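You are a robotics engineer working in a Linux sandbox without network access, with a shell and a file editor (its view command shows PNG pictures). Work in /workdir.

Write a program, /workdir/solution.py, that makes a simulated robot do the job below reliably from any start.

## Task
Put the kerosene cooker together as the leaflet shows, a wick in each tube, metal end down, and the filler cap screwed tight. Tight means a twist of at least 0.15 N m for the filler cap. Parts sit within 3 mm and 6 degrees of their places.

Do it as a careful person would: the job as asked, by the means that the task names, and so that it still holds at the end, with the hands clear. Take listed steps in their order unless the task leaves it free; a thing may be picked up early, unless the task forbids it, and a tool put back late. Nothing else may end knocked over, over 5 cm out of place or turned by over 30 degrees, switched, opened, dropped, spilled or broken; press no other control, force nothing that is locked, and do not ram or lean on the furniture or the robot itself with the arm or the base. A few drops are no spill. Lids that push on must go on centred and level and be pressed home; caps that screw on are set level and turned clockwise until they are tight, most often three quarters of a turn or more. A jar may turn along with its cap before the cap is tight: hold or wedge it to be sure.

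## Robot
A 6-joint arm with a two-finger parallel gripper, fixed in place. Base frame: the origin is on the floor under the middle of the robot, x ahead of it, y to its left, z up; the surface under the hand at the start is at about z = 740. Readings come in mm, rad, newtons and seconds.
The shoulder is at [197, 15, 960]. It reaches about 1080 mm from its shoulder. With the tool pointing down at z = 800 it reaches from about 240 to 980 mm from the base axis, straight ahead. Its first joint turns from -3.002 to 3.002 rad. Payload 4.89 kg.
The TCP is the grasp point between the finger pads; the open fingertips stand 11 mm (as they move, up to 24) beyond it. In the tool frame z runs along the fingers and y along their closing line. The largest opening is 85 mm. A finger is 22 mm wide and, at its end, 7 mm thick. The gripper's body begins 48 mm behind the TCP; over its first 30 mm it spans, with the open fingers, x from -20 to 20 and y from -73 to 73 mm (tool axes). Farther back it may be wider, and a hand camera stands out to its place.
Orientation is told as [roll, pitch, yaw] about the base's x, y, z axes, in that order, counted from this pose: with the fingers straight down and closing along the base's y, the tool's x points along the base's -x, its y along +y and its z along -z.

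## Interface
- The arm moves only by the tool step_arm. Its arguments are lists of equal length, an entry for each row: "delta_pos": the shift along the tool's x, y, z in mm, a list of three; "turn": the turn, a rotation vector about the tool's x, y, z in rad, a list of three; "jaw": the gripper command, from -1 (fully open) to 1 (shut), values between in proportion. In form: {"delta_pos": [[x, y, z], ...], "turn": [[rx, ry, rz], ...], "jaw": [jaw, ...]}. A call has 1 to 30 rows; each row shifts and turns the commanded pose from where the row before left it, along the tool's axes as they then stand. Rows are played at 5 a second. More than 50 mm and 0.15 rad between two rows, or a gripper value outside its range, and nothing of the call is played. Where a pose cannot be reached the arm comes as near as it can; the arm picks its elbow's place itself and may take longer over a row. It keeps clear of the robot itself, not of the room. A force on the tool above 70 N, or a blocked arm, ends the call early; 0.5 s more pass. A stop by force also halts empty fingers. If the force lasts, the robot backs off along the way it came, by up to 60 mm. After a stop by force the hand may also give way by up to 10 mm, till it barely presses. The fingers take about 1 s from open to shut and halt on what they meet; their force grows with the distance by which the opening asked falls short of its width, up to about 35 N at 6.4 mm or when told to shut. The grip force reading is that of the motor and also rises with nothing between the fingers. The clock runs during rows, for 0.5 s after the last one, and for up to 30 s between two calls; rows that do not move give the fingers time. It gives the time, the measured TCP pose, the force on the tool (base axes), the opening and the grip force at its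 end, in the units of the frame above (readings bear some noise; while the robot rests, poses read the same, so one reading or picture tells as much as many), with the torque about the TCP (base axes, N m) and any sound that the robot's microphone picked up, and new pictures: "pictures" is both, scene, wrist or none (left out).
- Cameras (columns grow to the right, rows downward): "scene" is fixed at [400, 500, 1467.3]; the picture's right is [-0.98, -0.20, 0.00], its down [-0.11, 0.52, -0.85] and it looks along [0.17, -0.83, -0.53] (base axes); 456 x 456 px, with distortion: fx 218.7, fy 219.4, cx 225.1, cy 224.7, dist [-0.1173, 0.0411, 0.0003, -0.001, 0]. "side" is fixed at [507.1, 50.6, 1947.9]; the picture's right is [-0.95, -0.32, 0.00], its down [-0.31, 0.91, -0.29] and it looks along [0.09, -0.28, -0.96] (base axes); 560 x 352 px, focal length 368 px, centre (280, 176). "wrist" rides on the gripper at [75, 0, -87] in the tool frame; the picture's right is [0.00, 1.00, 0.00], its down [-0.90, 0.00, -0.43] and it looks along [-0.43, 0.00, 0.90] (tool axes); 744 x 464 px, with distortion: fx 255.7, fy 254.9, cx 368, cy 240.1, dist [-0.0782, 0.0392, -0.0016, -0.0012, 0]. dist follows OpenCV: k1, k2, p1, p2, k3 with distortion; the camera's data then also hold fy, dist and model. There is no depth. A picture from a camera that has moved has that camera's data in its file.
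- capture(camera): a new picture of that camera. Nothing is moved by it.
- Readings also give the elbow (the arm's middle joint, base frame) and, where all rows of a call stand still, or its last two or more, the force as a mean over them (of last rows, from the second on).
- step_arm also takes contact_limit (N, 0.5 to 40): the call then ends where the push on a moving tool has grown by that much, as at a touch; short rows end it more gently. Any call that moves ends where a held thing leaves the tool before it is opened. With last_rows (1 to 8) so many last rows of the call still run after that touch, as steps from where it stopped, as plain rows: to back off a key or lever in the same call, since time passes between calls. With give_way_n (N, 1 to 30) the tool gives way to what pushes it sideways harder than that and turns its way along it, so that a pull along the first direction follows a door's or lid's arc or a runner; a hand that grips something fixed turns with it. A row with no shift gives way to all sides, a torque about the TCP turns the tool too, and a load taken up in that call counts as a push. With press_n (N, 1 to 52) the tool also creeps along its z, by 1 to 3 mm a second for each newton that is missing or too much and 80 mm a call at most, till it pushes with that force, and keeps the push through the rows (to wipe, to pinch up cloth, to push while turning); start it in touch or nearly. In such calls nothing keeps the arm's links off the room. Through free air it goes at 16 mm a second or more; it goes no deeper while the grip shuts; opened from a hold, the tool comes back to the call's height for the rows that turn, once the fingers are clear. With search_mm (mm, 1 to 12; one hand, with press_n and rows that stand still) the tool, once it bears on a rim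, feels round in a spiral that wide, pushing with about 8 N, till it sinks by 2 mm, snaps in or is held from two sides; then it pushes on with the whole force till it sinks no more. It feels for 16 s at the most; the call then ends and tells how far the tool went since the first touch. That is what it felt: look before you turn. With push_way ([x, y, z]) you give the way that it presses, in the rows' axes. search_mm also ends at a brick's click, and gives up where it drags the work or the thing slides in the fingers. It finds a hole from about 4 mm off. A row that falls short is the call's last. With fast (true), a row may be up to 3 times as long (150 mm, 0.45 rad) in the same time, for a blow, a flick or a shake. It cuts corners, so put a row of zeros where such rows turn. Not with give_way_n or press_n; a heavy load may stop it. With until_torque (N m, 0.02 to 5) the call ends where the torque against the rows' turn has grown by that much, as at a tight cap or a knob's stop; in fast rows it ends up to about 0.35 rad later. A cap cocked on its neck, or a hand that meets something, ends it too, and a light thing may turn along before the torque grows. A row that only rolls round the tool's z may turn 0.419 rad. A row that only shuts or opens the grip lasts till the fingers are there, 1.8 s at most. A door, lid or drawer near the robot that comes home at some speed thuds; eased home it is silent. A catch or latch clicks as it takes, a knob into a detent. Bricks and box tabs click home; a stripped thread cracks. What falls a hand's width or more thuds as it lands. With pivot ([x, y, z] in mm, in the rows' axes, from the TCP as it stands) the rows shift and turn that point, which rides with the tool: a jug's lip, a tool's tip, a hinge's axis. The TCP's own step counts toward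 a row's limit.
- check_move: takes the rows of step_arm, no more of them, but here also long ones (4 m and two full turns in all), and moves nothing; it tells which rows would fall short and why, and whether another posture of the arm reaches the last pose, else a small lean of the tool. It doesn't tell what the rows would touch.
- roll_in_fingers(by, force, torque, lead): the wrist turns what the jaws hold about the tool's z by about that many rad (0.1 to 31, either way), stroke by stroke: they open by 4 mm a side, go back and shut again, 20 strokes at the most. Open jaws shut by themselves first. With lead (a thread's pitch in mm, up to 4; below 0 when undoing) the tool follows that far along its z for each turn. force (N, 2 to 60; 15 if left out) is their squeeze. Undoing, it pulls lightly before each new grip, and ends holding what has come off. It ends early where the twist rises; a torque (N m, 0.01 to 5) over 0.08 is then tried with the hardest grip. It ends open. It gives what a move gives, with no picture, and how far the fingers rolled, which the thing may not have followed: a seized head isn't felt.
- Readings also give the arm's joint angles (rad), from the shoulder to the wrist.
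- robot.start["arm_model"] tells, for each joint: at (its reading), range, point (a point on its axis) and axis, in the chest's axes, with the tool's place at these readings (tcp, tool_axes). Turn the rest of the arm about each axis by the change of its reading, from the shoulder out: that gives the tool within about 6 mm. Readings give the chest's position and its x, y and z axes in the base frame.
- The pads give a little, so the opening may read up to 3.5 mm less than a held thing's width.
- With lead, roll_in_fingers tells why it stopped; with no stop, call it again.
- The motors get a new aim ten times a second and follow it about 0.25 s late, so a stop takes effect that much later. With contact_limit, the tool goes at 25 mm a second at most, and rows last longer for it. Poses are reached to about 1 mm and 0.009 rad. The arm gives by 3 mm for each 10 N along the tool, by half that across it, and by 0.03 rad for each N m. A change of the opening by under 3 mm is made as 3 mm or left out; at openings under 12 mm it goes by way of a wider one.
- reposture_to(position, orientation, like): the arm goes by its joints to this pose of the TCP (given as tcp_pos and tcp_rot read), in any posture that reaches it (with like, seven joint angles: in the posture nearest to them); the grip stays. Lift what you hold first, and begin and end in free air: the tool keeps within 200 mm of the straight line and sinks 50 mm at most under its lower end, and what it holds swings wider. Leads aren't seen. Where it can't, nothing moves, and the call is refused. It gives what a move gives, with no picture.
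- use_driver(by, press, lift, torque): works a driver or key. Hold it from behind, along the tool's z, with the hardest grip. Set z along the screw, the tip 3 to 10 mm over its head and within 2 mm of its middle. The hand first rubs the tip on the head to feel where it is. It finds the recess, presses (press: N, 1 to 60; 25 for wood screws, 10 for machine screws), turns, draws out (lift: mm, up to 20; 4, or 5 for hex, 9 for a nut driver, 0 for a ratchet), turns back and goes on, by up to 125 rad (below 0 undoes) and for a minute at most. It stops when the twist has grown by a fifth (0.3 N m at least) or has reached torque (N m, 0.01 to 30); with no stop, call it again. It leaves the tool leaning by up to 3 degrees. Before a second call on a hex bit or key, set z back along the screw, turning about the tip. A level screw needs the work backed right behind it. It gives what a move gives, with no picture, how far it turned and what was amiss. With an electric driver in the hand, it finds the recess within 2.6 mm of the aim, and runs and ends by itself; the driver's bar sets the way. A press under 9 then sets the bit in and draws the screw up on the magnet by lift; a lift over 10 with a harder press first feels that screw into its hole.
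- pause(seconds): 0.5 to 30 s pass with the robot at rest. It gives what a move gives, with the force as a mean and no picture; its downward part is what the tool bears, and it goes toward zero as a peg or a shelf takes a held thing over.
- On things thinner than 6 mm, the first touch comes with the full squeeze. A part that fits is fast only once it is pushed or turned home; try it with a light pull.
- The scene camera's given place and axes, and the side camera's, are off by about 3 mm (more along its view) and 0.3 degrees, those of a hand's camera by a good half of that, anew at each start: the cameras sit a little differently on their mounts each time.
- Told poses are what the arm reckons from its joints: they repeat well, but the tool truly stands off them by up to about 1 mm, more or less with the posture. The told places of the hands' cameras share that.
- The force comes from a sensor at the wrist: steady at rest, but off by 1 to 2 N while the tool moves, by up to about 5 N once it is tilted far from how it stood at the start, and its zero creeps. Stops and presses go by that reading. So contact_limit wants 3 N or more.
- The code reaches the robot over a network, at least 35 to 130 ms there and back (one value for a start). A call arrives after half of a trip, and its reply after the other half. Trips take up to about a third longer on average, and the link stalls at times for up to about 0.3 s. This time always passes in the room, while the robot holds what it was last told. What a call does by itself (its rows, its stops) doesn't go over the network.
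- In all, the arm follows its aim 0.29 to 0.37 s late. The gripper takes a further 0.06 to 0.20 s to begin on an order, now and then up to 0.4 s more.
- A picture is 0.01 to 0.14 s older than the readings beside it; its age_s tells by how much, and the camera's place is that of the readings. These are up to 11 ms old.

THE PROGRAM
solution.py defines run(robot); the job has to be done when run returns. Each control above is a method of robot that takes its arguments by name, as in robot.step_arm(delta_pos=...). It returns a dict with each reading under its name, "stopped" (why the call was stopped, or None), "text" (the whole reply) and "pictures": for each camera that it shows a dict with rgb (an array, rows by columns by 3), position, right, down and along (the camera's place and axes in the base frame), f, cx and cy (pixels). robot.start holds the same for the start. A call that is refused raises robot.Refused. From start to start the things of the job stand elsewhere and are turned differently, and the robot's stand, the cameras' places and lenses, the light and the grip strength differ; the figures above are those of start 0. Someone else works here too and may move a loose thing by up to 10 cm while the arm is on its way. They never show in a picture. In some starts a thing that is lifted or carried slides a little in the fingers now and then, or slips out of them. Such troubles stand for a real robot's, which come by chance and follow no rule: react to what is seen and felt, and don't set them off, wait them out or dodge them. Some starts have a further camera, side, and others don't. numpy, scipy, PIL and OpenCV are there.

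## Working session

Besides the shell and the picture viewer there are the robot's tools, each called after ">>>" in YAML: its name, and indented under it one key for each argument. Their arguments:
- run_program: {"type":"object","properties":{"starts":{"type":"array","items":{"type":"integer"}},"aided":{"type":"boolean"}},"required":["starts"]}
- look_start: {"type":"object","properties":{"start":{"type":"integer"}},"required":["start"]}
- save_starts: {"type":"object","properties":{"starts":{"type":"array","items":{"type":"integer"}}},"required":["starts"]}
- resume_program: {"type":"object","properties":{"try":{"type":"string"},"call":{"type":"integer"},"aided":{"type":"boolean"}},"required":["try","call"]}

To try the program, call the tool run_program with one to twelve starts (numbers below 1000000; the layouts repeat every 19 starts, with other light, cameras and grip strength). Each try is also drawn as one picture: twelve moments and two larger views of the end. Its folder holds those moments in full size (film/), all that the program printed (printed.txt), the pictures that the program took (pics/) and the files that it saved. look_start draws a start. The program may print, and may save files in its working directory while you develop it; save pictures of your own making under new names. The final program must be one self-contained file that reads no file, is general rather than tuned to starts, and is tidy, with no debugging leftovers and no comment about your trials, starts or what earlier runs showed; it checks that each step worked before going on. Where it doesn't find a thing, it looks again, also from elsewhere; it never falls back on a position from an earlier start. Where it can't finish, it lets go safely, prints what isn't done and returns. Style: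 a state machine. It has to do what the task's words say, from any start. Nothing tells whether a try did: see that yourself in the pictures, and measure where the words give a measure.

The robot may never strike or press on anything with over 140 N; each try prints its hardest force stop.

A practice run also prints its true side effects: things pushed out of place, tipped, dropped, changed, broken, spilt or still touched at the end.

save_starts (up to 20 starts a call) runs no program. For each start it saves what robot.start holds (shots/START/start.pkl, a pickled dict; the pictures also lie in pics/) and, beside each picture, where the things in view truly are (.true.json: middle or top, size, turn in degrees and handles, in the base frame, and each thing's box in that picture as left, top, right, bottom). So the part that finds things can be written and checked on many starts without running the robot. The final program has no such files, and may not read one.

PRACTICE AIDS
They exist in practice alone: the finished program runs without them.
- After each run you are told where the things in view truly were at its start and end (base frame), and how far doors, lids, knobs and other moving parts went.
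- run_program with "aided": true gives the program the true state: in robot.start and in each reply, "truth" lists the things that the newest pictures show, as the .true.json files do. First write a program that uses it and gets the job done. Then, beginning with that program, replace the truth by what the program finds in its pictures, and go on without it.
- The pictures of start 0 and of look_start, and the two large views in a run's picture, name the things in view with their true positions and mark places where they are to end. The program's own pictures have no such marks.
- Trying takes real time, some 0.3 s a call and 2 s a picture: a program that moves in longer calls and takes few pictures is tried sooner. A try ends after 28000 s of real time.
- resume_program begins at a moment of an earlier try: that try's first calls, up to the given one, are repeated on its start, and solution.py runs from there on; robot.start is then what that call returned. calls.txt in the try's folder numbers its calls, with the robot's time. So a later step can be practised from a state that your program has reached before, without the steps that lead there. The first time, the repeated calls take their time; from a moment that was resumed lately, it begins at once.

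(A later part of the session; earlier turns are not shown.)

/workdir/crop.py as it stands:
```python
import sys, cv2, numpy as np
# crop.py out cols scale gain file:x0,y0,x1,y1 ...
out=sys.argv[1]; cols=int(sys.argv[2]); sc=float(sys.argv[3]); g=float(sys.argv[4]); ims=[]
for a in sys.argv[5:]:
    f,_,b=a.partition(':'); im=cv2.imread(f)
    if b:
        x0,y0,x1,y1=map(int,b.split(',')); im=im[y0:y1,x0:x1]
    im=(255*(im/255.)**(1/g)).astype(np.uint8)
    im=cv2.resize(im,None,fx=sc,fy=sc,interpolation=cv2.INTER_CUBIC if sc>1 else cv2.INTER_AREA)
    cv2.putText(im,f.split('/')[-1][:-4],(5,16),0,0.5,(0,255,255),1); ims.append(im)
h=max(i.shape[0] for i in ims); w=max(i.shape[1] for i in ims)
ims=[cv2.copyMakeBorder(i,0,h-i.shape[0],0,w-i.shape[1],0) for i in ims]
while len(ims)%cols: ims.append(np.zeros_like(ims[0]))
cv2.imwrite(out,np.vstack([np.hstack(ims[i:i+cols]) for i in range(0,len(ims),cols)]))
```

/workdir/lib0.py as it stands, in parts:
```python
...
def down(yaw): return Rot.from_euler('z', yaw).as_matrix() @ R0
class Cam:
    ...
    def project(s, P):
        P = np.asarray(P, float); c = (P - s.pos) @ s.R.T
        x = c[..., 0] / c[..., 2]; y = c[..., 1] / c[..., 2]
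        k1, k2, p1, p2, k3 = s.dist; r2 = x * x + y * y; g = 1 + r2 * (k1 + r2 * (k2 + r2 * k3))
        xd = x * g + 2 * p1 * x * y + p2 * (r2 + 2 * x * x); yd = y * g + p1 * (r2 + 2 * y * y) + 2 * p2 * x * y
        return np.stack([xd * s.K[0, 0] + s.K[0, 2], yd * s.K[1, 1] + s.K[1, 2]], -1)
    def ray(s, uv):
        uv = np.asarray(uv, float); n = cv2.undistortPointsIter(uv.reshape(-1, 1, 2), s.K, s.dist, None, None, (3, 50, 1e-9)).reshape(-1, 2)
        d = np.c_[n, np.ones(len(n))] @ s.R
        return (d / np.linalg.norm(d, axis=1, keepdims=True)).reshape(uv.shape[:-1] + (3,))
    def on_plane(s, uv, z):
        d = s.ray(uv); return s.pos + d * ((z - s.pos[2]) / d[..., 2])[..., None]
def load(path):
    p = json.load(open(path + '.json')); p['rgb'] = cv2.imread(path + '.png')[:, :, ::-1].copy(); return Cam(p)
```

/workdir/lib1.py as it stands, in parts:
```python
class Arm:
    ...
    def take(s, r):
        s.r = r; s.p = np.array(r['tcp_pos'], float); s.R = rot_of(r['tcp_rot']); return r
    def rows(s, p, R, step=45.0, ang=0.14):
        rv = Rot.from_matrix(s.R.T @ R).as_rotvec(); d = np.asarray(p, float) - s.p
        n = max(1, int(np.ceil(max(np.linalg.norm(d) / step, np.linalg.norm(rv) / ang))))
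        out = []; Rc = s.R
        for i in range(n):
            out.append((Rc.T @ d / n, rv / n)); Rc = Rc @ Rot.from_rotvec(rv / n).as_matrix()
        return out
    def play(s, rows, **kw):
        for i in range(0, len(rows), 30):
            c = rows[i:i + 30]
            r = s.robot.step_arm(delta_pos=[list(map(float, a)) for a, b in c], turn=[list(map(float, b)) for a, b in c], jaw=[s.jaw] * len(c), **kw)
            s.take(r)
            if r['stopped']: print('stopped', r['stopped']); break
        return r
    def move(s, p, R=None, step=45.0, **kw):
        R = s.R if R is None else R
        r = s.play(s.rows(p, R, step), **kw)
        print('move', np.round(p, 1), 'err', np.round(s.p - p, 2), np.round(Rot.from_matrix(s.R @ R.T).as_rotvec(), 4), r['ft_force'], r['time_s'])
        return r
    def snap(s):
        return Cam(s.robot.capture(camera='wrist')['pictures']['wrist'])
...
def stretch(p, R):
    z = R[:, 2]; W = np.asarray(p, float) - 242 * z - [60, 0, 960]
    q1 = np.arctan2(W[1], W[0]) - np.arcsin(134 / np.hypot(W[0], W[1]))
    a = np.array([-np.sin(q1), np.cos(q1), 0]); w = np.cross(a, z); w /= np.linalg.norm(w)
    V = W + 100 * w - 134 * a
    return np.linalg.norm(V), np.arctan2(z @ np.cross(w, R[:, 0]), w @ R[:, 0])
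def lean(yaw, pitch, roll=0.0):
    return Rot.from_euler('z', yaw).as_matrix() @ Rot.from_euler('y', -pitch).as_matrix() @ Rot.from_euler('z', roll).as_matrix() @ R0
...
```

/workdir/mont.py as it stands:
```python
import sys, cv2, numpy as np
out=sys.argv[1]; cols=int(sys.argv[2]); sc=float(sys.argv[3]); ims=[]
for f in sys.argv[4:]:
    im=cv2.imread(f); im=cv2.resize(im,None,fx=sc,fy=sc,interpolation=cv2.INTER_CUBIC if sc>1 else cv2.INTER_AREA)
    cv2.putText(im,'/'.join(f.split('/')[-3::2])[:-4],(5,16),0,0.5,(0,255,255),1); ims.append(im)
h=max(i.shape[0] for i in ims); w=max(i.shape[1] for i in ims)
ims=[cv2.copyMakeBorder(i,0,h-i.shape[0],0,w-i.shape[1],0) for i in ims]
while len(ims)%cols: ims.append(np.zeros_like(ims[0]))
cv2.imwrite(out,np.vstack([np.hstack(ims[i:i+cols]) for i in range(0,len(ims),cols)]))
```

View /workdir/pics/m1.png

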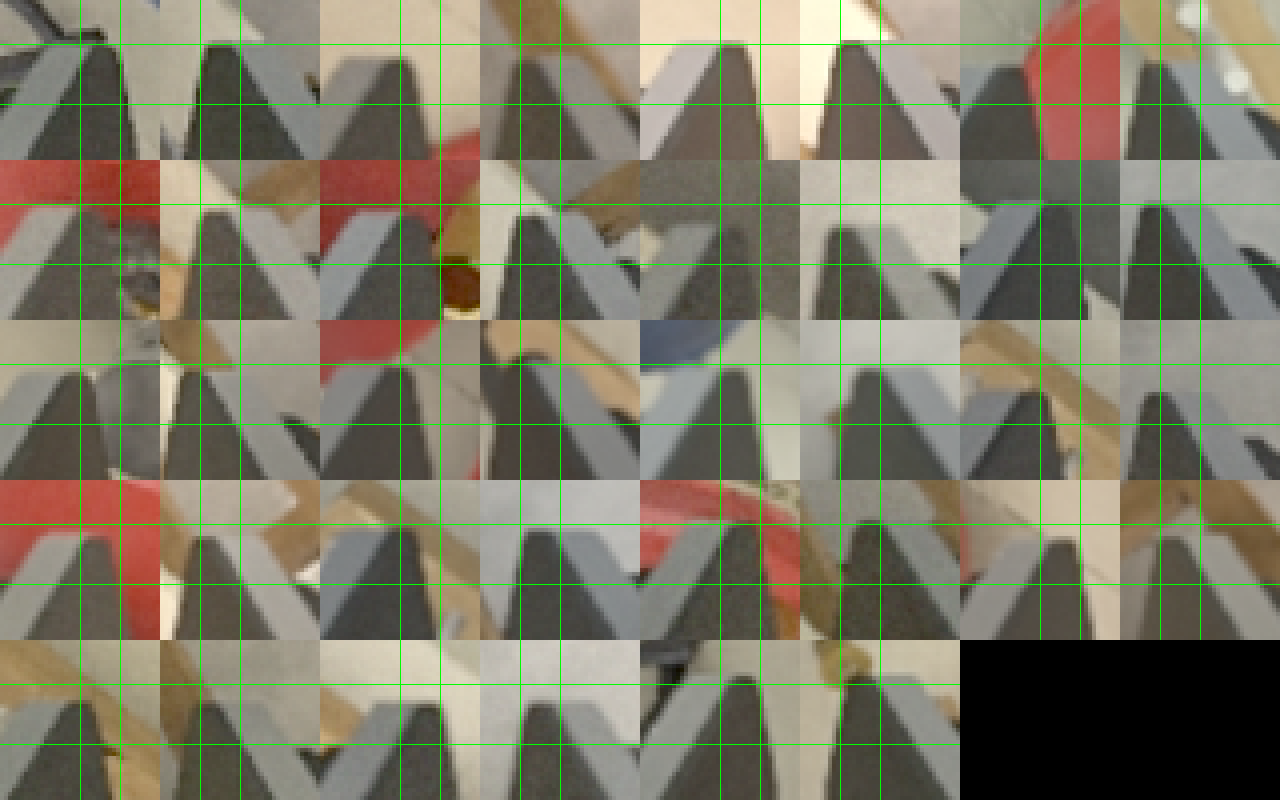

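```bash
cd /workdir; cat >> lib0.py <<'E'
def tri(cs,uvs):
    A=np.zeros((3,3));b=np.zeros(3)
    for c,uv in zip(cs,uvs):
        d=c.ray(np.array(uv,float));M=np.eye(3)-np.outer(d,d);A+=M;b+=M@c.pos
    return np.linalg.solve(A,b)
E
python3 - <<'E'
from lib0 import *
P='runs/005_start17/pics/'
a=load(P+'006_wrist'); b=load(P+'013_wrist')
f=lambda p,ox=0,oy=0:((p[0]-ox+.5)/2.4-.5+200,(p[1]-oy+.5)/2.4-.5+20)
A=[(320,243),(478,237),(551,368),(478,487),(344,493),(263,381),(55,177),(745,137),(405,372)]
B=[(1163,423),(1262,421),(1313,455),(1265,492),(1175,494),(1124,461),(935,330),(1485,315),(1219,461)]
for p,q in zip(A,B):
    X=tri([a,b],[f(p),f(q,816)]); d=X[:2]-[622,-260]; print(X.round(1),np.hypot(*d).round(1),np.degrees(np.arctan2(d[1],d[0])).round(1))
for z in (830,835,840,843):
    X=b.on_plane(np.array(f((1199,279),816)),z); d=X[:2]-[622,-260]; print(X.round(1),np.hypot(*d).round(1),np.degrees(np.arctan2(d[1],d[0])).round(1))
E
P=runs/005_start17/pics; python3 crop.py pics/m1.png 2 4 1.6 $P/010_wrist.png:265,90,485,260 $P/013_wrist.png:265,90,485,260  $P/015_wrist.png:265,100,485,270 $P/008_wrist.png:265,90,485,260
```

```text
[ 588.6 -251.5  838.9] 34.4 165.6
[ 611.7 -226.6  838.8] 34.9 107.1
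[ 646.9 -232.8  836.5] 36.9 47.5
[ 657.  -265.9  838.6] 35.5 -9.6
[ 632.4 -292.9  838.8] 34.5 -72.5
[ 598.9 -285.2  837.6] 34.2 -132.6
[ 526.2 -290.8  812.7] 100.6 -162.2
[ 643.6 -161.3  813.7] 101.1 77.7
[ 622.3 -258.5  838.8] 1.5 80.3
[ 558.  -201.2  830. ] 86.9 137.4
[ 554.2 -197.1  835. ] 92.5 137.2
[ 550.4 -193.1  840. ] 98.0 136.9
[ 548.2 -190.7  843. ] 101.3 136.8
```

View /workdir/pics/m1.png

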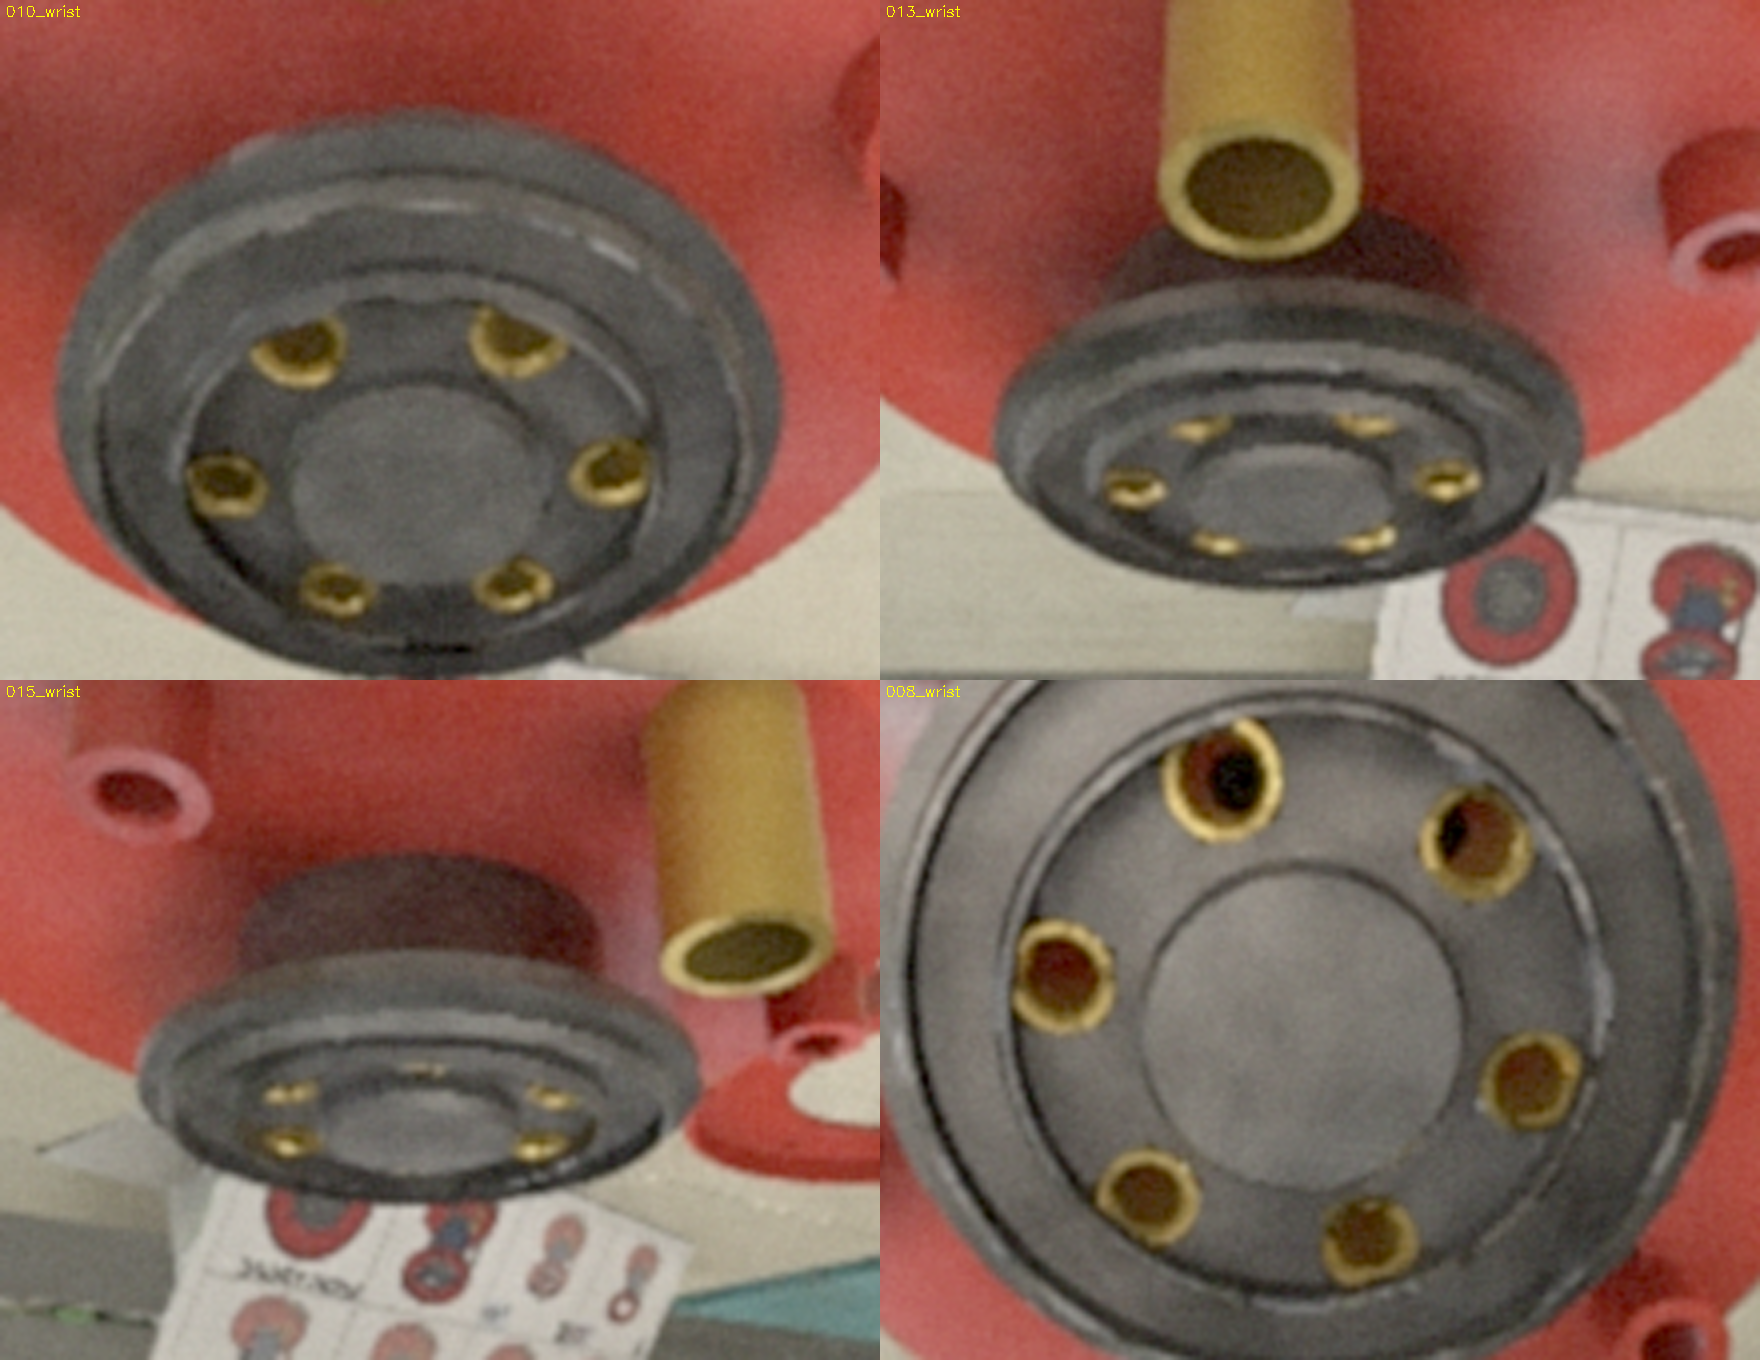

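```bash
cd /workdir; cat > meas.py <<'E'
from lib0 import *
import glob
def chans(c):
    if hasattr(c,'ch'): return c.ch
    f=cv2.GaussianBlur(c.rgb.astype(np.float32),(0,0),0.6); r,g,b=f[...,0],f[...,1],f[...,2]
    c.ch=dict(lum=(r+g+b)/3, red=r-g, gold=(r+g)/2-b, r=r.copy(), g=g.copy(), any=f); return c.ch
def proj(c,P,m):
    q=(P-c.pos)@c.R.T; q=(q-m[:3])@Rot.from_rotvec(m[3:6]*1e-3).as_matrix()
    return c.project(q@c.R+c.pos)
def circ(cx,cy,z,r,n=None):
    n=n or 48; a=np.arange(n)*2*np.pi/n; u=np.c_[np.cos(a),np.sin(a),0*a]
    return np.array([cx,cy,z])+r*u, np.c_[-u[:,1],u[:,0],0*a], u
def fit(views,model,x0,sig,reaches=(5,4,3,2,2,1.5,1.5),show=None,quiet=False):
    names=list(x0); x=np.array([x0[k] for k in names],float); s=np.array([sig.get(k,5.0) for k in names]); xi=x.copy()
    def ev(x,c):
        d=dict(zip(names,x)); m=np.array([d.get('m%d'%i,0) for i in range(6)]); out=[]
        for (P,T,U),ch,sg,vis in model(d,c): out.append((proj(c,P,m),proj(c,P+T*.1,m),proj(c,P+U*.1,m),ch,sg,vis))
        return out
    for reach in reaches:
        J=[];r=[];W=[];dbg=[]
        for c in views:
            E=ev(x,c); N=[];off=[];w=[]
            for uv,ut,uu,ch,sg,vis in E:
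                t=ut-uv; t/=np.linalg.norm(t,axis=1,keepdims=True); n=np.c_[t[:,1],-t[:,0]]; n*=np.sign(((uu-uv)*n).sum(1))[:,None]
                st=np.arange(-reach-.75,reach+.76,.25); g=uv[:,None]+n[:,None]*st[None,:,None]
                pr=sum(cv2.remap(chans(c)[ch],(g[...,0]+k*t[:,None,0]).astype('f4'),(g[...,1]+k*t[:,None,1]).astype('f4'),cv2.INTER_CUBIC,borderMode=cv2.BORDER_REPLICATE) for k in(-.7,0,.7))/3
                dd=pr[:,4:]-pr[:,:-4]; dd=np.linalg.norm(dd,axis=2)/1.7 if ch=='any' else (dd*sg if sg else abs(dd)); so=st[2:-2]
                k=dd[:,1:-1].argmax(1)+1; i=np.arange(len(k)); a,b,e=dd[i,k-1],dd[i,k],dd[i,k+1]
                ok=(b>=a)&(b>=e)&(b>3)&vis&(uv[:,0]>3)&(uv[:,0]<740)&(uv[:,1]>3)&((uv[:,1]<272)|((abs(uv[:,0]-368)<75)&(uv[:,1]<385)))
                o=so[k]+.25*np.clip(.5*(a-e)/np.minimum(a-2*b+e,-1e-6),-1,1)
                N.append(n);off.append(o);w.append(ok*np.minimum(1,b/12).clip(0))
            N=np.vstack(N);off=np.concatenate(off);w=np.concatenate(w);uv=np.vstack([e[0] for e in E])
            Jc=np.stack([((np.vstack([e[0] for e in ev(x+np.eye(len(x))[j]*1e-2,c)])-uv)*N).sum(1)/1e-2 for j in range(len(x))],1)
            J.append(Jc);r.append(off);W.append(w);dbg.append((uv,N,off,w))
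        J=np.vstack(J);r=np.concatenate(r);W=np.concatenate(W);dx=np.zeros(len(x))
        for it in range(6):
            e=r-J@dx; w=W/(1+(e/(reach*.3))**2); H=(J*w[:,None]).T@J/.25+np.diag(1/s**2)
            dx=np.linalg.solve(H,(J*w[:,None]).T@r/.25+(xi-x)/s**2)
        x=x+dx
    if not quiet: print(' '.join('%s=%.2f(%.2f)'%t for t in zip(names,x,np.sqrt(np.diag(np.linalg.inv(H))))),' med|e|',np.median(abs(e[W>.3])).round(3))
    if show:
        ims=[]
        for c,(uv,N,off,w) in zip(views,dbg):
            S=show[1]; im=cv2.resize((255*(c.rgb[:,:,::-1]/255.)**.7).astype('u1'),None,fx=S,fy=S,interpolation=cv2.INTER_CUBIC)
            for p,ww in zip(uv,w): cv2.circle(im,tuple(((p+.5)*S-.5).round().astype(int).tolist()),1,(0,255,0) if ww>0 else (255,0,0),-1)
            m=(np.median(uv,0)*S).astype(int); h=show[2]; im=cv2.copyMakeBorder(im,h,h,h,h,0); ims.append(im[m[1]:m[1]+2*h,m[0]:m[0]+2*h])
        while len(ims)%3: ims.append(ims[0]*0)
        cv2.imwrite(show[0],np.vstack([np.hstack(ims[i:i+3]) for i in range(0,len(ims),3)]))
    return dict(zip(names,x))
def facing(C,c,sg): return sg*((c.pos-C[0])*C[2]).sum(1)>0
ALL=lambda C:np.ones(len(C[0]),bool)
def sides(c,x,y,r,z0,z1,n=10):
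    d=c.pos[:2]-[x,y]; D=np.hypot(*d); a=np.arctan2(d[1],d[0]); b=np.arccos(min(1,r/D)); P=[];U=[]
    for s in(-1,1):
        u=np.array([np.cos(a+s*b),np.sin(a+s*b),0])
        for z in np.linspace(z0,z1,n): P.append(np.array([x,y,z])+r*u);U.append(u)
    return np.array(P),np.tile([0,0,1.],(2*n,1)),np.array(U)
E
cat > m_tank.py <<'E'
from meas import *
P='runs/005_start17/pics/'
V=[load(P+'%03d_wrist'%i) for i in (3,6,8,10,13,15)]
def model(d,c):
    out=[]; at=lambda R,a:(d['x']+R*np.cos(np.radians(d['yaw']+a)),d['y']+R*np.sin(np.radians(d['yaw']+a)))
    steep=(c.pos[2]-838)/np.hypot(c.pos[0]-d['x'],c.pos[1]-d['y'])
    for k in range(6):
        C=circ(*at(d['Rt'],30+60*k),d['zt'],d['rto'],16); out.append((C,'gold',-1,ALL(C)&(steep>2)))
        C=circ(*at(d['Rt'],30+60*k),d['zti'],d['rti'],16); out.append((C,'g',1,ALL(C)&(steep>2)))
    for k in range(3):
        C=circ(*at(d['Rs'],60+120*k),d['zs'],d['rsi'],24); out.append((C,'r',1,ALL(C)&((steep>2)|(k!=1))))
    C=circ(*at(d['Rn'],0),d['zn'],d['rni'],40); out.append((C,'g',1,ALL(C)))
    C=circ(*at(d['Rn'],0),d['zn'],d['rno'],40); out.append((C,'any',0,facing(C,c,-1)))
    C=circ(d['x'],d['y'],d['zp'],d['rp'],90); out.append((C,'red',1,ALL(C)&(steep>1)))
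    C=circ(d['x'],d['y'],d['zb'],d['rb'],120); out.append((C,'red',-1,facing(C,c,-1)&(steep>1)))
    return out
x0=dict(x=622,y=-260,yaw=137.5,Rt=35,zt=837,zti=837,rto=7.5,rti=5.5,Rs=101,zs=813,rsi=6.5,Rn=97,zn=839,rni=10.5,rno=14,zp=834,rp=66,zb=780,rb=120,**{'m%d'%i:0 for i in range(6)})
fit(V,model,x0,dict(m0=1.5,m1=1.5,m2=1.5,m3=3,m4=3,m5=3,zb=20),show=('pics/m1.png',2,290))
E
python3 m_tank.py
```

```text
x=620.70(0.03) y=-259.11(0.03) yaw=137.46(0.04) Rt=35.92(0.08) zt=836.16(0.27) zti=835.27(0.28) rto=7.96(0.03) rti=5.55(0.03) Rs=100.17(0.19) zs=814.65(0.11) rsi=6.90(0.03) Rn=98.01(0.18) zn=839.80(0.12) rni=10.17(0.03) rno=13.55(0.04) zp=834.56(0.21) rp=65.90(0.13) zb=788.35(0.20) rb=121.48(0.22) m0=-1.04(0.09) m1=-1.86(0.16) m2=-2.19(0.41) m3=-3.32(0.57) m4=-1.89(0.51) m5=2.54(0.57)  med|e| 0.274
```

View /workdir/pics/m1.png

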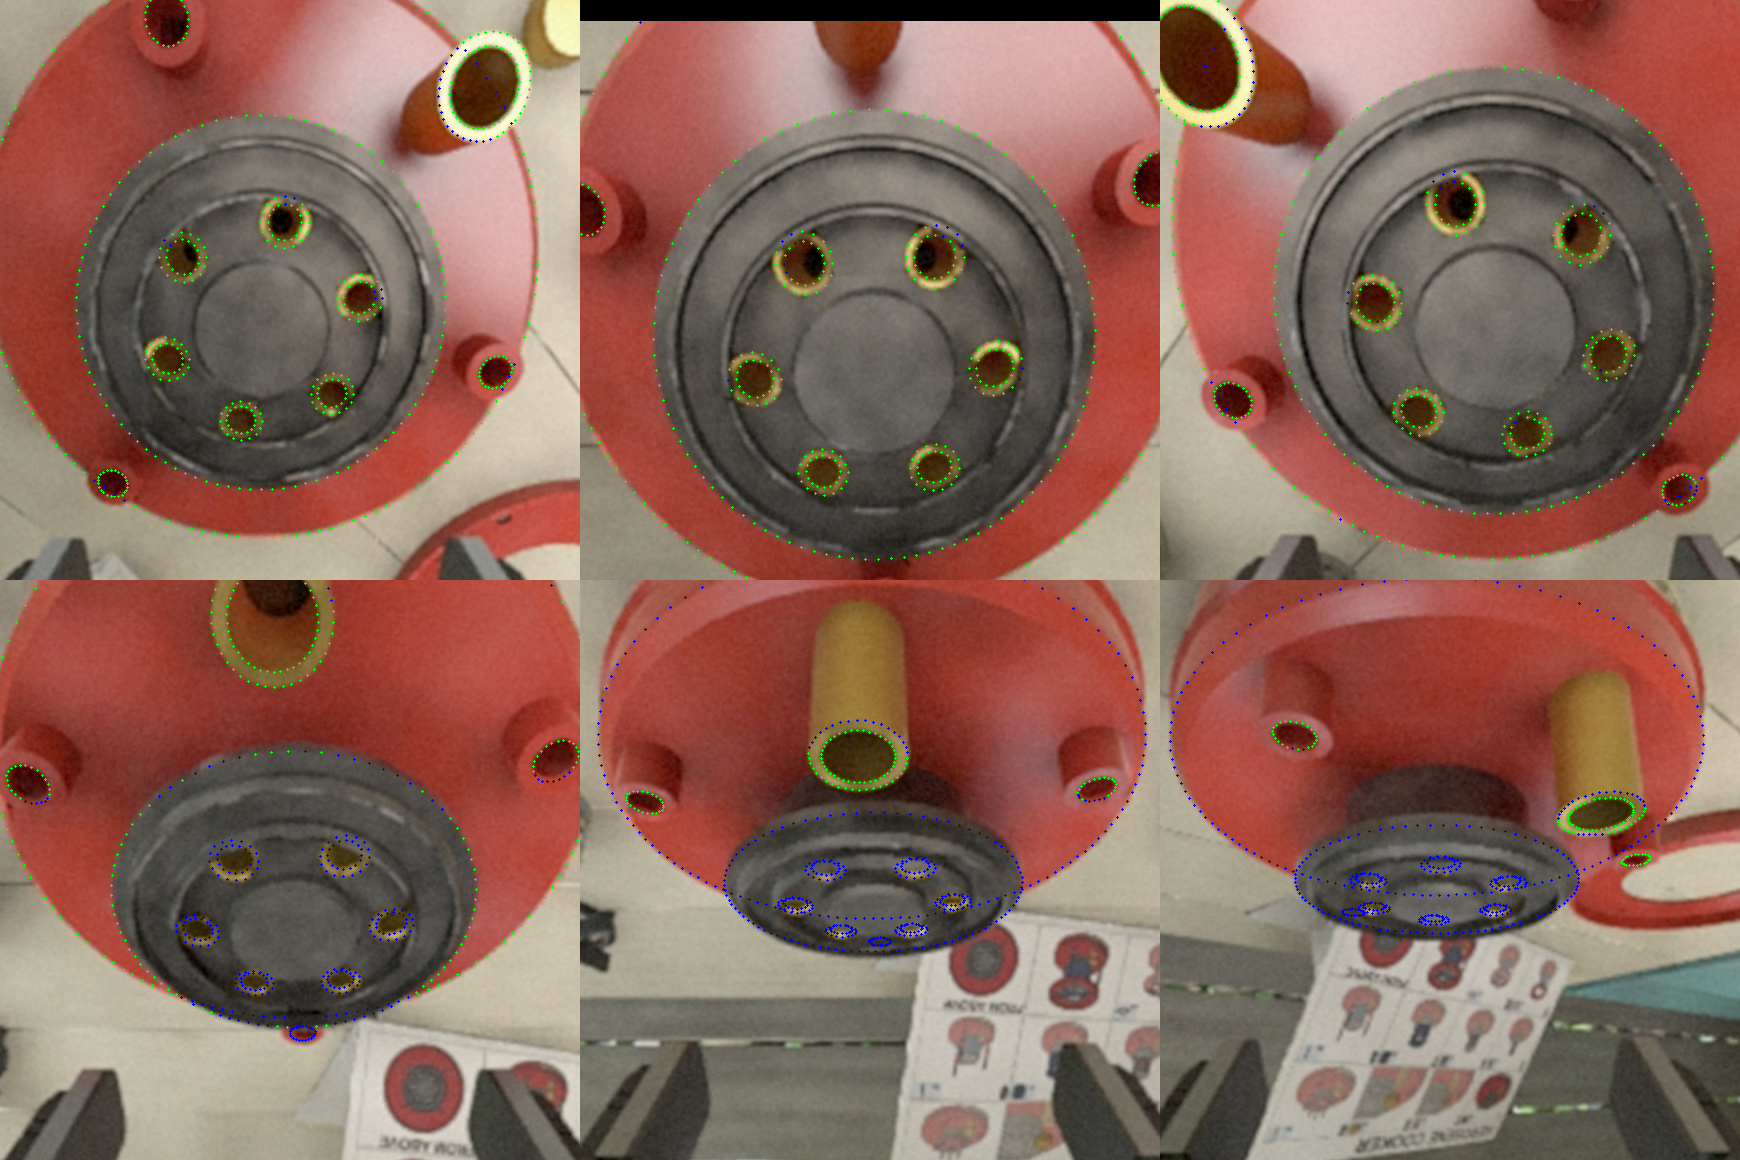

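```bash
cd /workdir
cat > m_rest.py <<'E'
from meas import *
P='runs/005_start17/pics/'
L=lambda *ii:[load(P+'%03d_wrist'%i) for i in ii]
M=dict(m0=-1.04,m1=-1.86,m2=-2.19,m3=-3.3,m4=-1.9,m5=2.5); MS={k:1e-3 for k in M}
def ring(d,c):
    out=[]; at=lambda R,a:(d['x']+R*np.cos(np.radians(d['yaw']+a)),d['y']+R*np.sin(np.radians(d['yaw']+a)))
    C=circ(d['x'],d['y'],d['zf'],d['ri'],90); out.append((C,'red',1,facing(C,c,1)))
    C=circ(d['x'],d['y'],d['zb'],d['ri'],90); out.append((C,'red',1,facing(C,c,-1)))
    C=circ(d['x'],d['y'],d['zt'],d['ro'],120); out.append((C,'red',-1,facing(C,c,-1)))
    C=circ(d['x'],d['y'],d['zb'],d['ro'],120); out.append((C,'red',-1,facing(C,c,1)))
    C=circ(d['x'],d['y'],d['zt'],d['rw'],120); out.append((C,'r',1,facing(C,c,-1)))
    for k in range(3):
        C=circ(*at(d['Rh'],90+120*k),d['zf'],d['rh'],16); out.append((C,'red',1,ALL(C)))
    return out
fit(L(34,36,23),ring,dict(x=850,y=-59,yaw=-124,ri=65,zf=742,zb=740,zt=758,ro=117.5,rw=113.5,Rh=100,rh=5,**M),MS,show=('pics/m1.png',1.5,290))
def cyl(d,c):
    out=[]
    C=circ(d['x'],d['y'],d['zt'],d['ro'],90); out.append((C,'any',0,facing(C,c,-1)))
    C=circ(d['x'],d['y'],d['zt'],d['ri'],90); out.append((C,'lum',1,facing(C,c,-1)))
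    C=circ(d['x'],d['y'],d['zb'],d['ro'],90); out.append((C,'any',0,facing(C,c,1)))
    C=sides(c,d['x'],d['y'],d['ro'],d['zb']+5,d['zt']-5); out.append((C,'any',0,ALL(C)&(np.hypot(c.pos[0]-d['x'],c.pos[1]-d['y'])>d['ro']+10)))
    return out
fit(L(56,59),cyl,dict(x=377,y=-401,zt=820,zb=740,ro=49,ri=47,**M),MS)
fit(L(56,59,68),cyl,dict(x=294,y=-546,zt=830,zb=740,ro=64,ri=62,**M),MS)
def leg(d,c):
    out=[]
    for k in range(3):
        x,y=d['x%d'%k],d['y%d'%k]
        C=sides(c,x,y,d['r'],790,885,20); out.append((C,'any',0,ALL(C)))
        C=sides(c,x,y,d['rp'],895,898,3); out.append((C,'any',0,ALL(C)))
        C=circ(x,y,d['zc'],d['rc'],24); out.append((C,'lum',1,facing(C,c,1)))
    return out
fit(L(40,42),leg,dict(x0=723,y0=112,x1=753,y1=145,x2=784,y2=177,r=7,rp=4,rc=12,zc=768,**M),MS)
def tt(cs,ps):
    X=tri(cs,ps); print(X.round(1))
a,b=L(40,42); f=lambda p,ox=0,oy=0:((p[0]-ox+.5)/2.4-.5+200,(p[1]-oy+.5)/2.4-.5+20)
def onaxis(c,uv,x,y):
    d=c.ray(np.array(uv,float)); t=((np.array([x,y])-c.pos[:2])@d[:2])/(d[:2]@d[:2]); return (c.pos+t*d).round(1)
print('leg tip',onaxis(a,f((407,1380),0,720),753,145),'shoulder',onaxis(a,f((407,1332),0,720),753,145))
def small(d,c):
    out=[]
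    C=circ(d['x'],d['y'],d['zt'],d['r'],40); out.append((C,'gold',-1,facing(C,c,-1)))
    C=circ(d['x'],d['y'],d['zb'],d['rb'],40); out.append((C,'gold',-1,facing(C,c,1)))
    return out
fit(L(50,53),small,dict(x=505,y=-127,zt=757,zb=740,r=17.5,rb=17.5,**M),MS)
fit(L(50,53),small,dict(x=515,y=-55,zt=769,zb=740,r=13,rb=9,**M),MS)
E
python3 m_rest.py;P=runs/005_start17/pics; python3 crop.py pics/m2.png 3 2 1.5 $P/062_wrist.png:220,20,520,300 $P/053_wrist.png:220,20,520,300  $P/044_wrist.png:220,20,520,300 $P/056_wrist.png:220,20,520,300 $P/059_wrist.png:220,20,520,300 $P/028_wrist.png:120,0,420,280
```

```text
x=848.60(0.06) y=-57.71(0.03) yaw=-123.78(0.04) ri=67.80(0.05) zf=743.64(0.09) zb=742.70(0.11) zt=758.20(0.08) ro=117.00(0.06) rw=112.97(0.07) Rh=99.69(0.08) rh=4.80(0.05) m0=-1.04(0.00) m1=-1.86(0.00) m2=-2.19(0.00) m3=-3.30(0.00) m4=-1.90(0.00) m5=2.50(0.00)  med|e| 0.199Traceback (most recent call last):
  File "/workdir/m_rest.py", line 15, in <module>
    fit(L(34,36,23),ring,dict(x=850,y=-59,yaw=-124,ri=65,zf=742,zb=740,zt=758,ro=117.5,rw=113.5,Rh=100,rh=5,**M),MS,show=('pics/m1.png',1.5,290))
    ~~~^^^^^^^^^^^^^^^^^^^^^^^^^^^^^^^^^^^^^^^^^^^^^^^^^^^^^^^^^^^^^^^^^^^^^^^^^^^^^^^^^^^^^^^^^^^^^^^^^^^^^^^^^^^^^^^^^^^^^^^^^^^^^^^^^^^^^^^^^^
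  File "/workdir/meas.py", line 45, in fit
    for p,ww in zip(uv,w): cv2.circle(im,tuple(((p+.5)*S-.5).round().astype(int).tolist()),1,(0,255,0) if ww>0 else (255,0,0),-1)
                           ~~~~~~~~~~^^^^^^^^^^^^^^^^^^^^^^^^^^^^^^^^^^^^^^^^^^^^^^^^^^^^^^^^^^^^^^^^^^^^^^^^^^^^^^^^^^^^^^^^^^^^
cv2.error: OpenCV(4.12.0) :-1: error: (-5:Bad argument) in function 'circle'
> Overload resolution failed:
>  - Can't parse 'center'. Sequence item with index 1 has a wrong type
>  - Can't parse 'center'. Sequence item with index 1 has a wrong type
```

View /workdir/pics/m2.png

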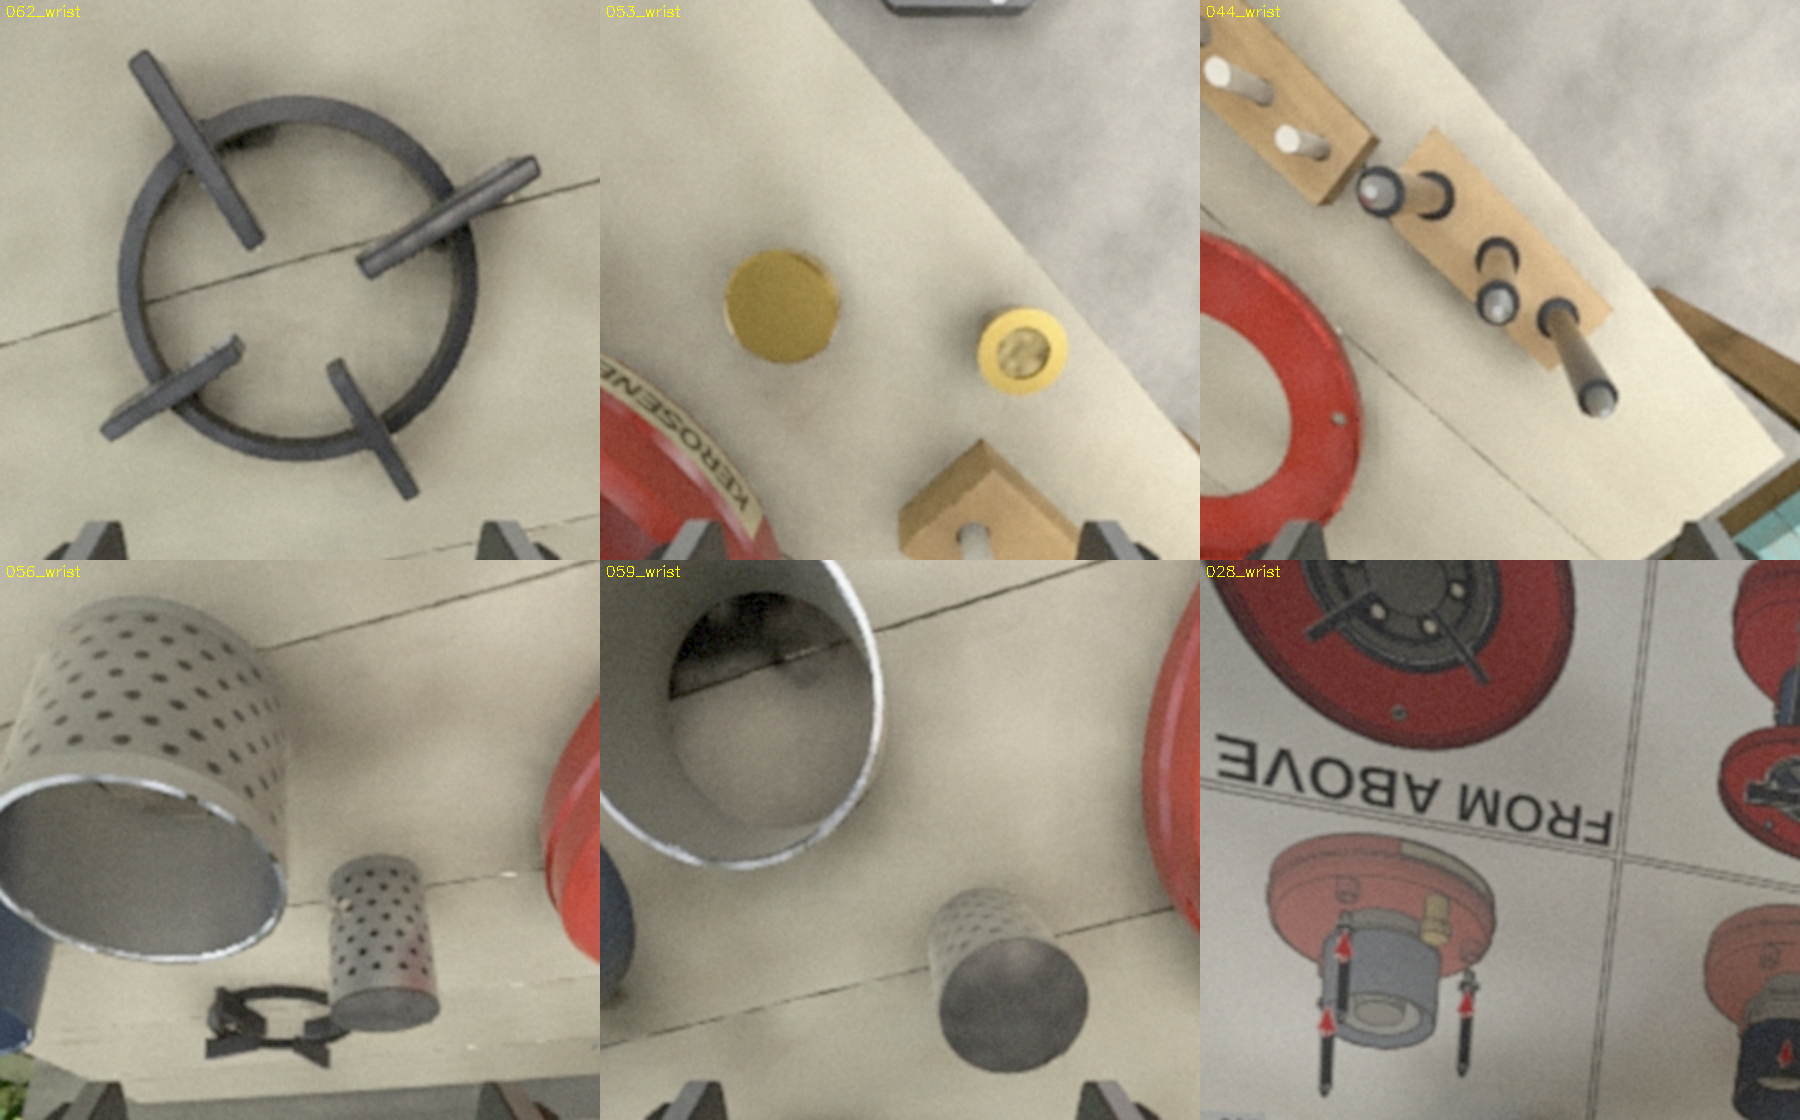

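```bash
cd /workdir; sed -i "s/fit(L(34,36,23),ring/fit(L(34,36),ring/; s/,MS,show=('pics\/m1.png',1.5,290))/,MS)/" m_rest.py; cat >> m_rest.py <<'E'
def grate(d,c):
    out=[]
    C=circ(d['x'],d['y'],d['zt'],d['ro'],90); out.append((C,'lum',1,facing(C,c,-1)))
    C=circ(d['x'],d['y'],d['zb'],d['ro'],90); out.append((C,'lum',1,facing(C,c,1)))
    C=circ(d['x'],d['y'],d['zt'],d['ri'],90); out.append((C,'lum',-1,facing(C,c,1)))
    C=circ(d['x'],d['y'],d['zb'],d['ri'],90); out.append((C,'lum',-1,facing(C,c,-1)))
    O=np.array([d['x'],d['y'],0]); Z=np.array([0,0,1.])
    for k in range(4):
        a=np.radians(d['yaw']+90*k); e=np.array([np.cos(a),np.sin(a),0]); n=np.array([-e[1],e[0],0])
        rr=np.r_[np.linspace(33,48,6),np.linspace(72,84,6)][:,None]
        for s in(-1,1):
            for z,f in((d['za'],-1),(d['zab'],1)):
                C=(O+rr*e+s*d['h']*n+z*Z,np.tile(e,(12,1)),np.tile(s*n,(12,1))); out.append((C,'lum',1,facing(C,c,f)))
        for s,r in((-1,d['r0']),(1,d['r1'])):
            for z,f in((d['za'],-1),(d['zab'],1)):
                C=(O+r*e+np.array([[-1],[0],[1]])*n+z*Z,np.tile(n,(3,1)),np.tile(s*e,(3,1))); out.append((C,'lum',1,facing(C,c,f)))
    return out
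fit(L(62,65),grate,dict(x=555,y=-636,yaw=152,zt=748,zb=740,ro=66,ri=58,za=769,zab=748,h=3,r0=26,r1=88,**M),MS)
E
python3 m_rest.py | sed 's/m0=.*m5=[^ ]*//'
```

```text
x=848.60(0.06) y=-57.71(0.03) yaw=-123.78(0.04) ri=67.80(0.05) zf=743.64(0.09) zb=742.70(0.11) zt=758.20(0.08) ro=117.00(0.06) rw=112.97(0.07) Rh=99.69(0.08) rh=4.80(0.05)   med|e| 0.199
x=374.83(0.04) y=-399.77(0.04) zt=817.05(0.09) zb=736.85(0.22) ro=47.52(0.05) ri=47.54(0.05)   med|e| 0.221
x=292.88(0.03) y=-544.36(0.04) zt=828.47(0.10) zb=740.40(0.16) ro=64.36(0.05) ri=64.41(0.06)   med|e| 0.228
x0=720.95(0.59) y0=112.94(0.14) x1=751.75(0.71) y1=145.47(0.05) x2=782.77(0.56) y2=178.13(0.11) r=6.52(0.04) rp=4.20(0.08) rc=11.54(0.18) zc=768.28(0.44)   med|e| 0.307
leg tip [753.  146.9 907.4] shoulder [753.  147.  892.9]
x=503.48(0.13) y=-125.80(0.11) zt=755.86(0.22) zb=740.17(0.30) r=16.94(0.10) rb=16.63(0.16)   med|e| 0.389
x=514.40(0.14) y=-53.59(0.11) zt=768.74(0.20) zb=739.52(0.38) r=12.90(0.10) rb=7.22(0.25)   med|e| 0.205
x=555.11(0.04) y=-635.57(0.04) yaw=152.14(0.04) zt=750.60(0.12) zb=740.16(0.15) ro=66.92(0.06) ri=59.97(0.07) za=767.80(0.09) zab=751.78(0.13) h=3.54(0.06) r0=25.47(0.10) r1=87.74(0.10)   med|e| 0.178
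```

```bash
cd /workdir
cat > ex1.py <<'E'
def run(robot):
    a = Arm(robot)
    def show(tag, p, R):
        print(tag, np.round(a.p - p, 2), np.round(1e3*Rot.from_matrix(a.R @ R.T).as_rotvec(), 1), a.r['ft_force'], a.r['torque'], a.r['grip_width'], a.r['grasp_force'], a.r['time_s'])
    Z = (np.zeros(3), np.zeros(3))
    for p, R in (([600, -300, 1000], down(0)), ([700, -200, 950], down(-0.7)), ([500, -200, 950], down(0.7)), ([800, -200, 950], lean(-0.2,0.5))):
        p = np.array(p, float)
        a.play(a.rows(p, R)); show('move', p, R)
        a.take(robot.pause(seconds=0.5)); show(' pause', p, R)
        a.play([Z]); show(' zero', p, R)
        for i in range(4):
            a.play(a.rows(p, R)); show(' fix', p, R)
        for i in range(3):
            q = p + [0.3 * (i + 1), 0, 0]; a.play([(R.T @ [0.3, 0, 0], np.zeros(3))]); show(' +0.3x', q, R)
        a.play([(np.array([0, 0, 10.]), np.zeros(3))] * 2); show(' down20', p + 20 * R[:, 2], R)
    print(a.r.keys())
    a.move([620, -500, 850], down(-0.7))
    for j in (-1, -0.5, 0, 0.3, 0.5, 0.7, 0.8, 0.9, 0.95, 1.0, 0.9, 0.8, 0.7):
        a.jaw = j; a.play([Z]); print(j, a.r['grip_width'], a.r['grasp_force'], a.r['time_s'])
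        if j in (-1, 0, 0.5, 1.0): a.snap()
E
cat lib0.py lib1.py ex1.py > solution.py
```

```text
(no output)
```

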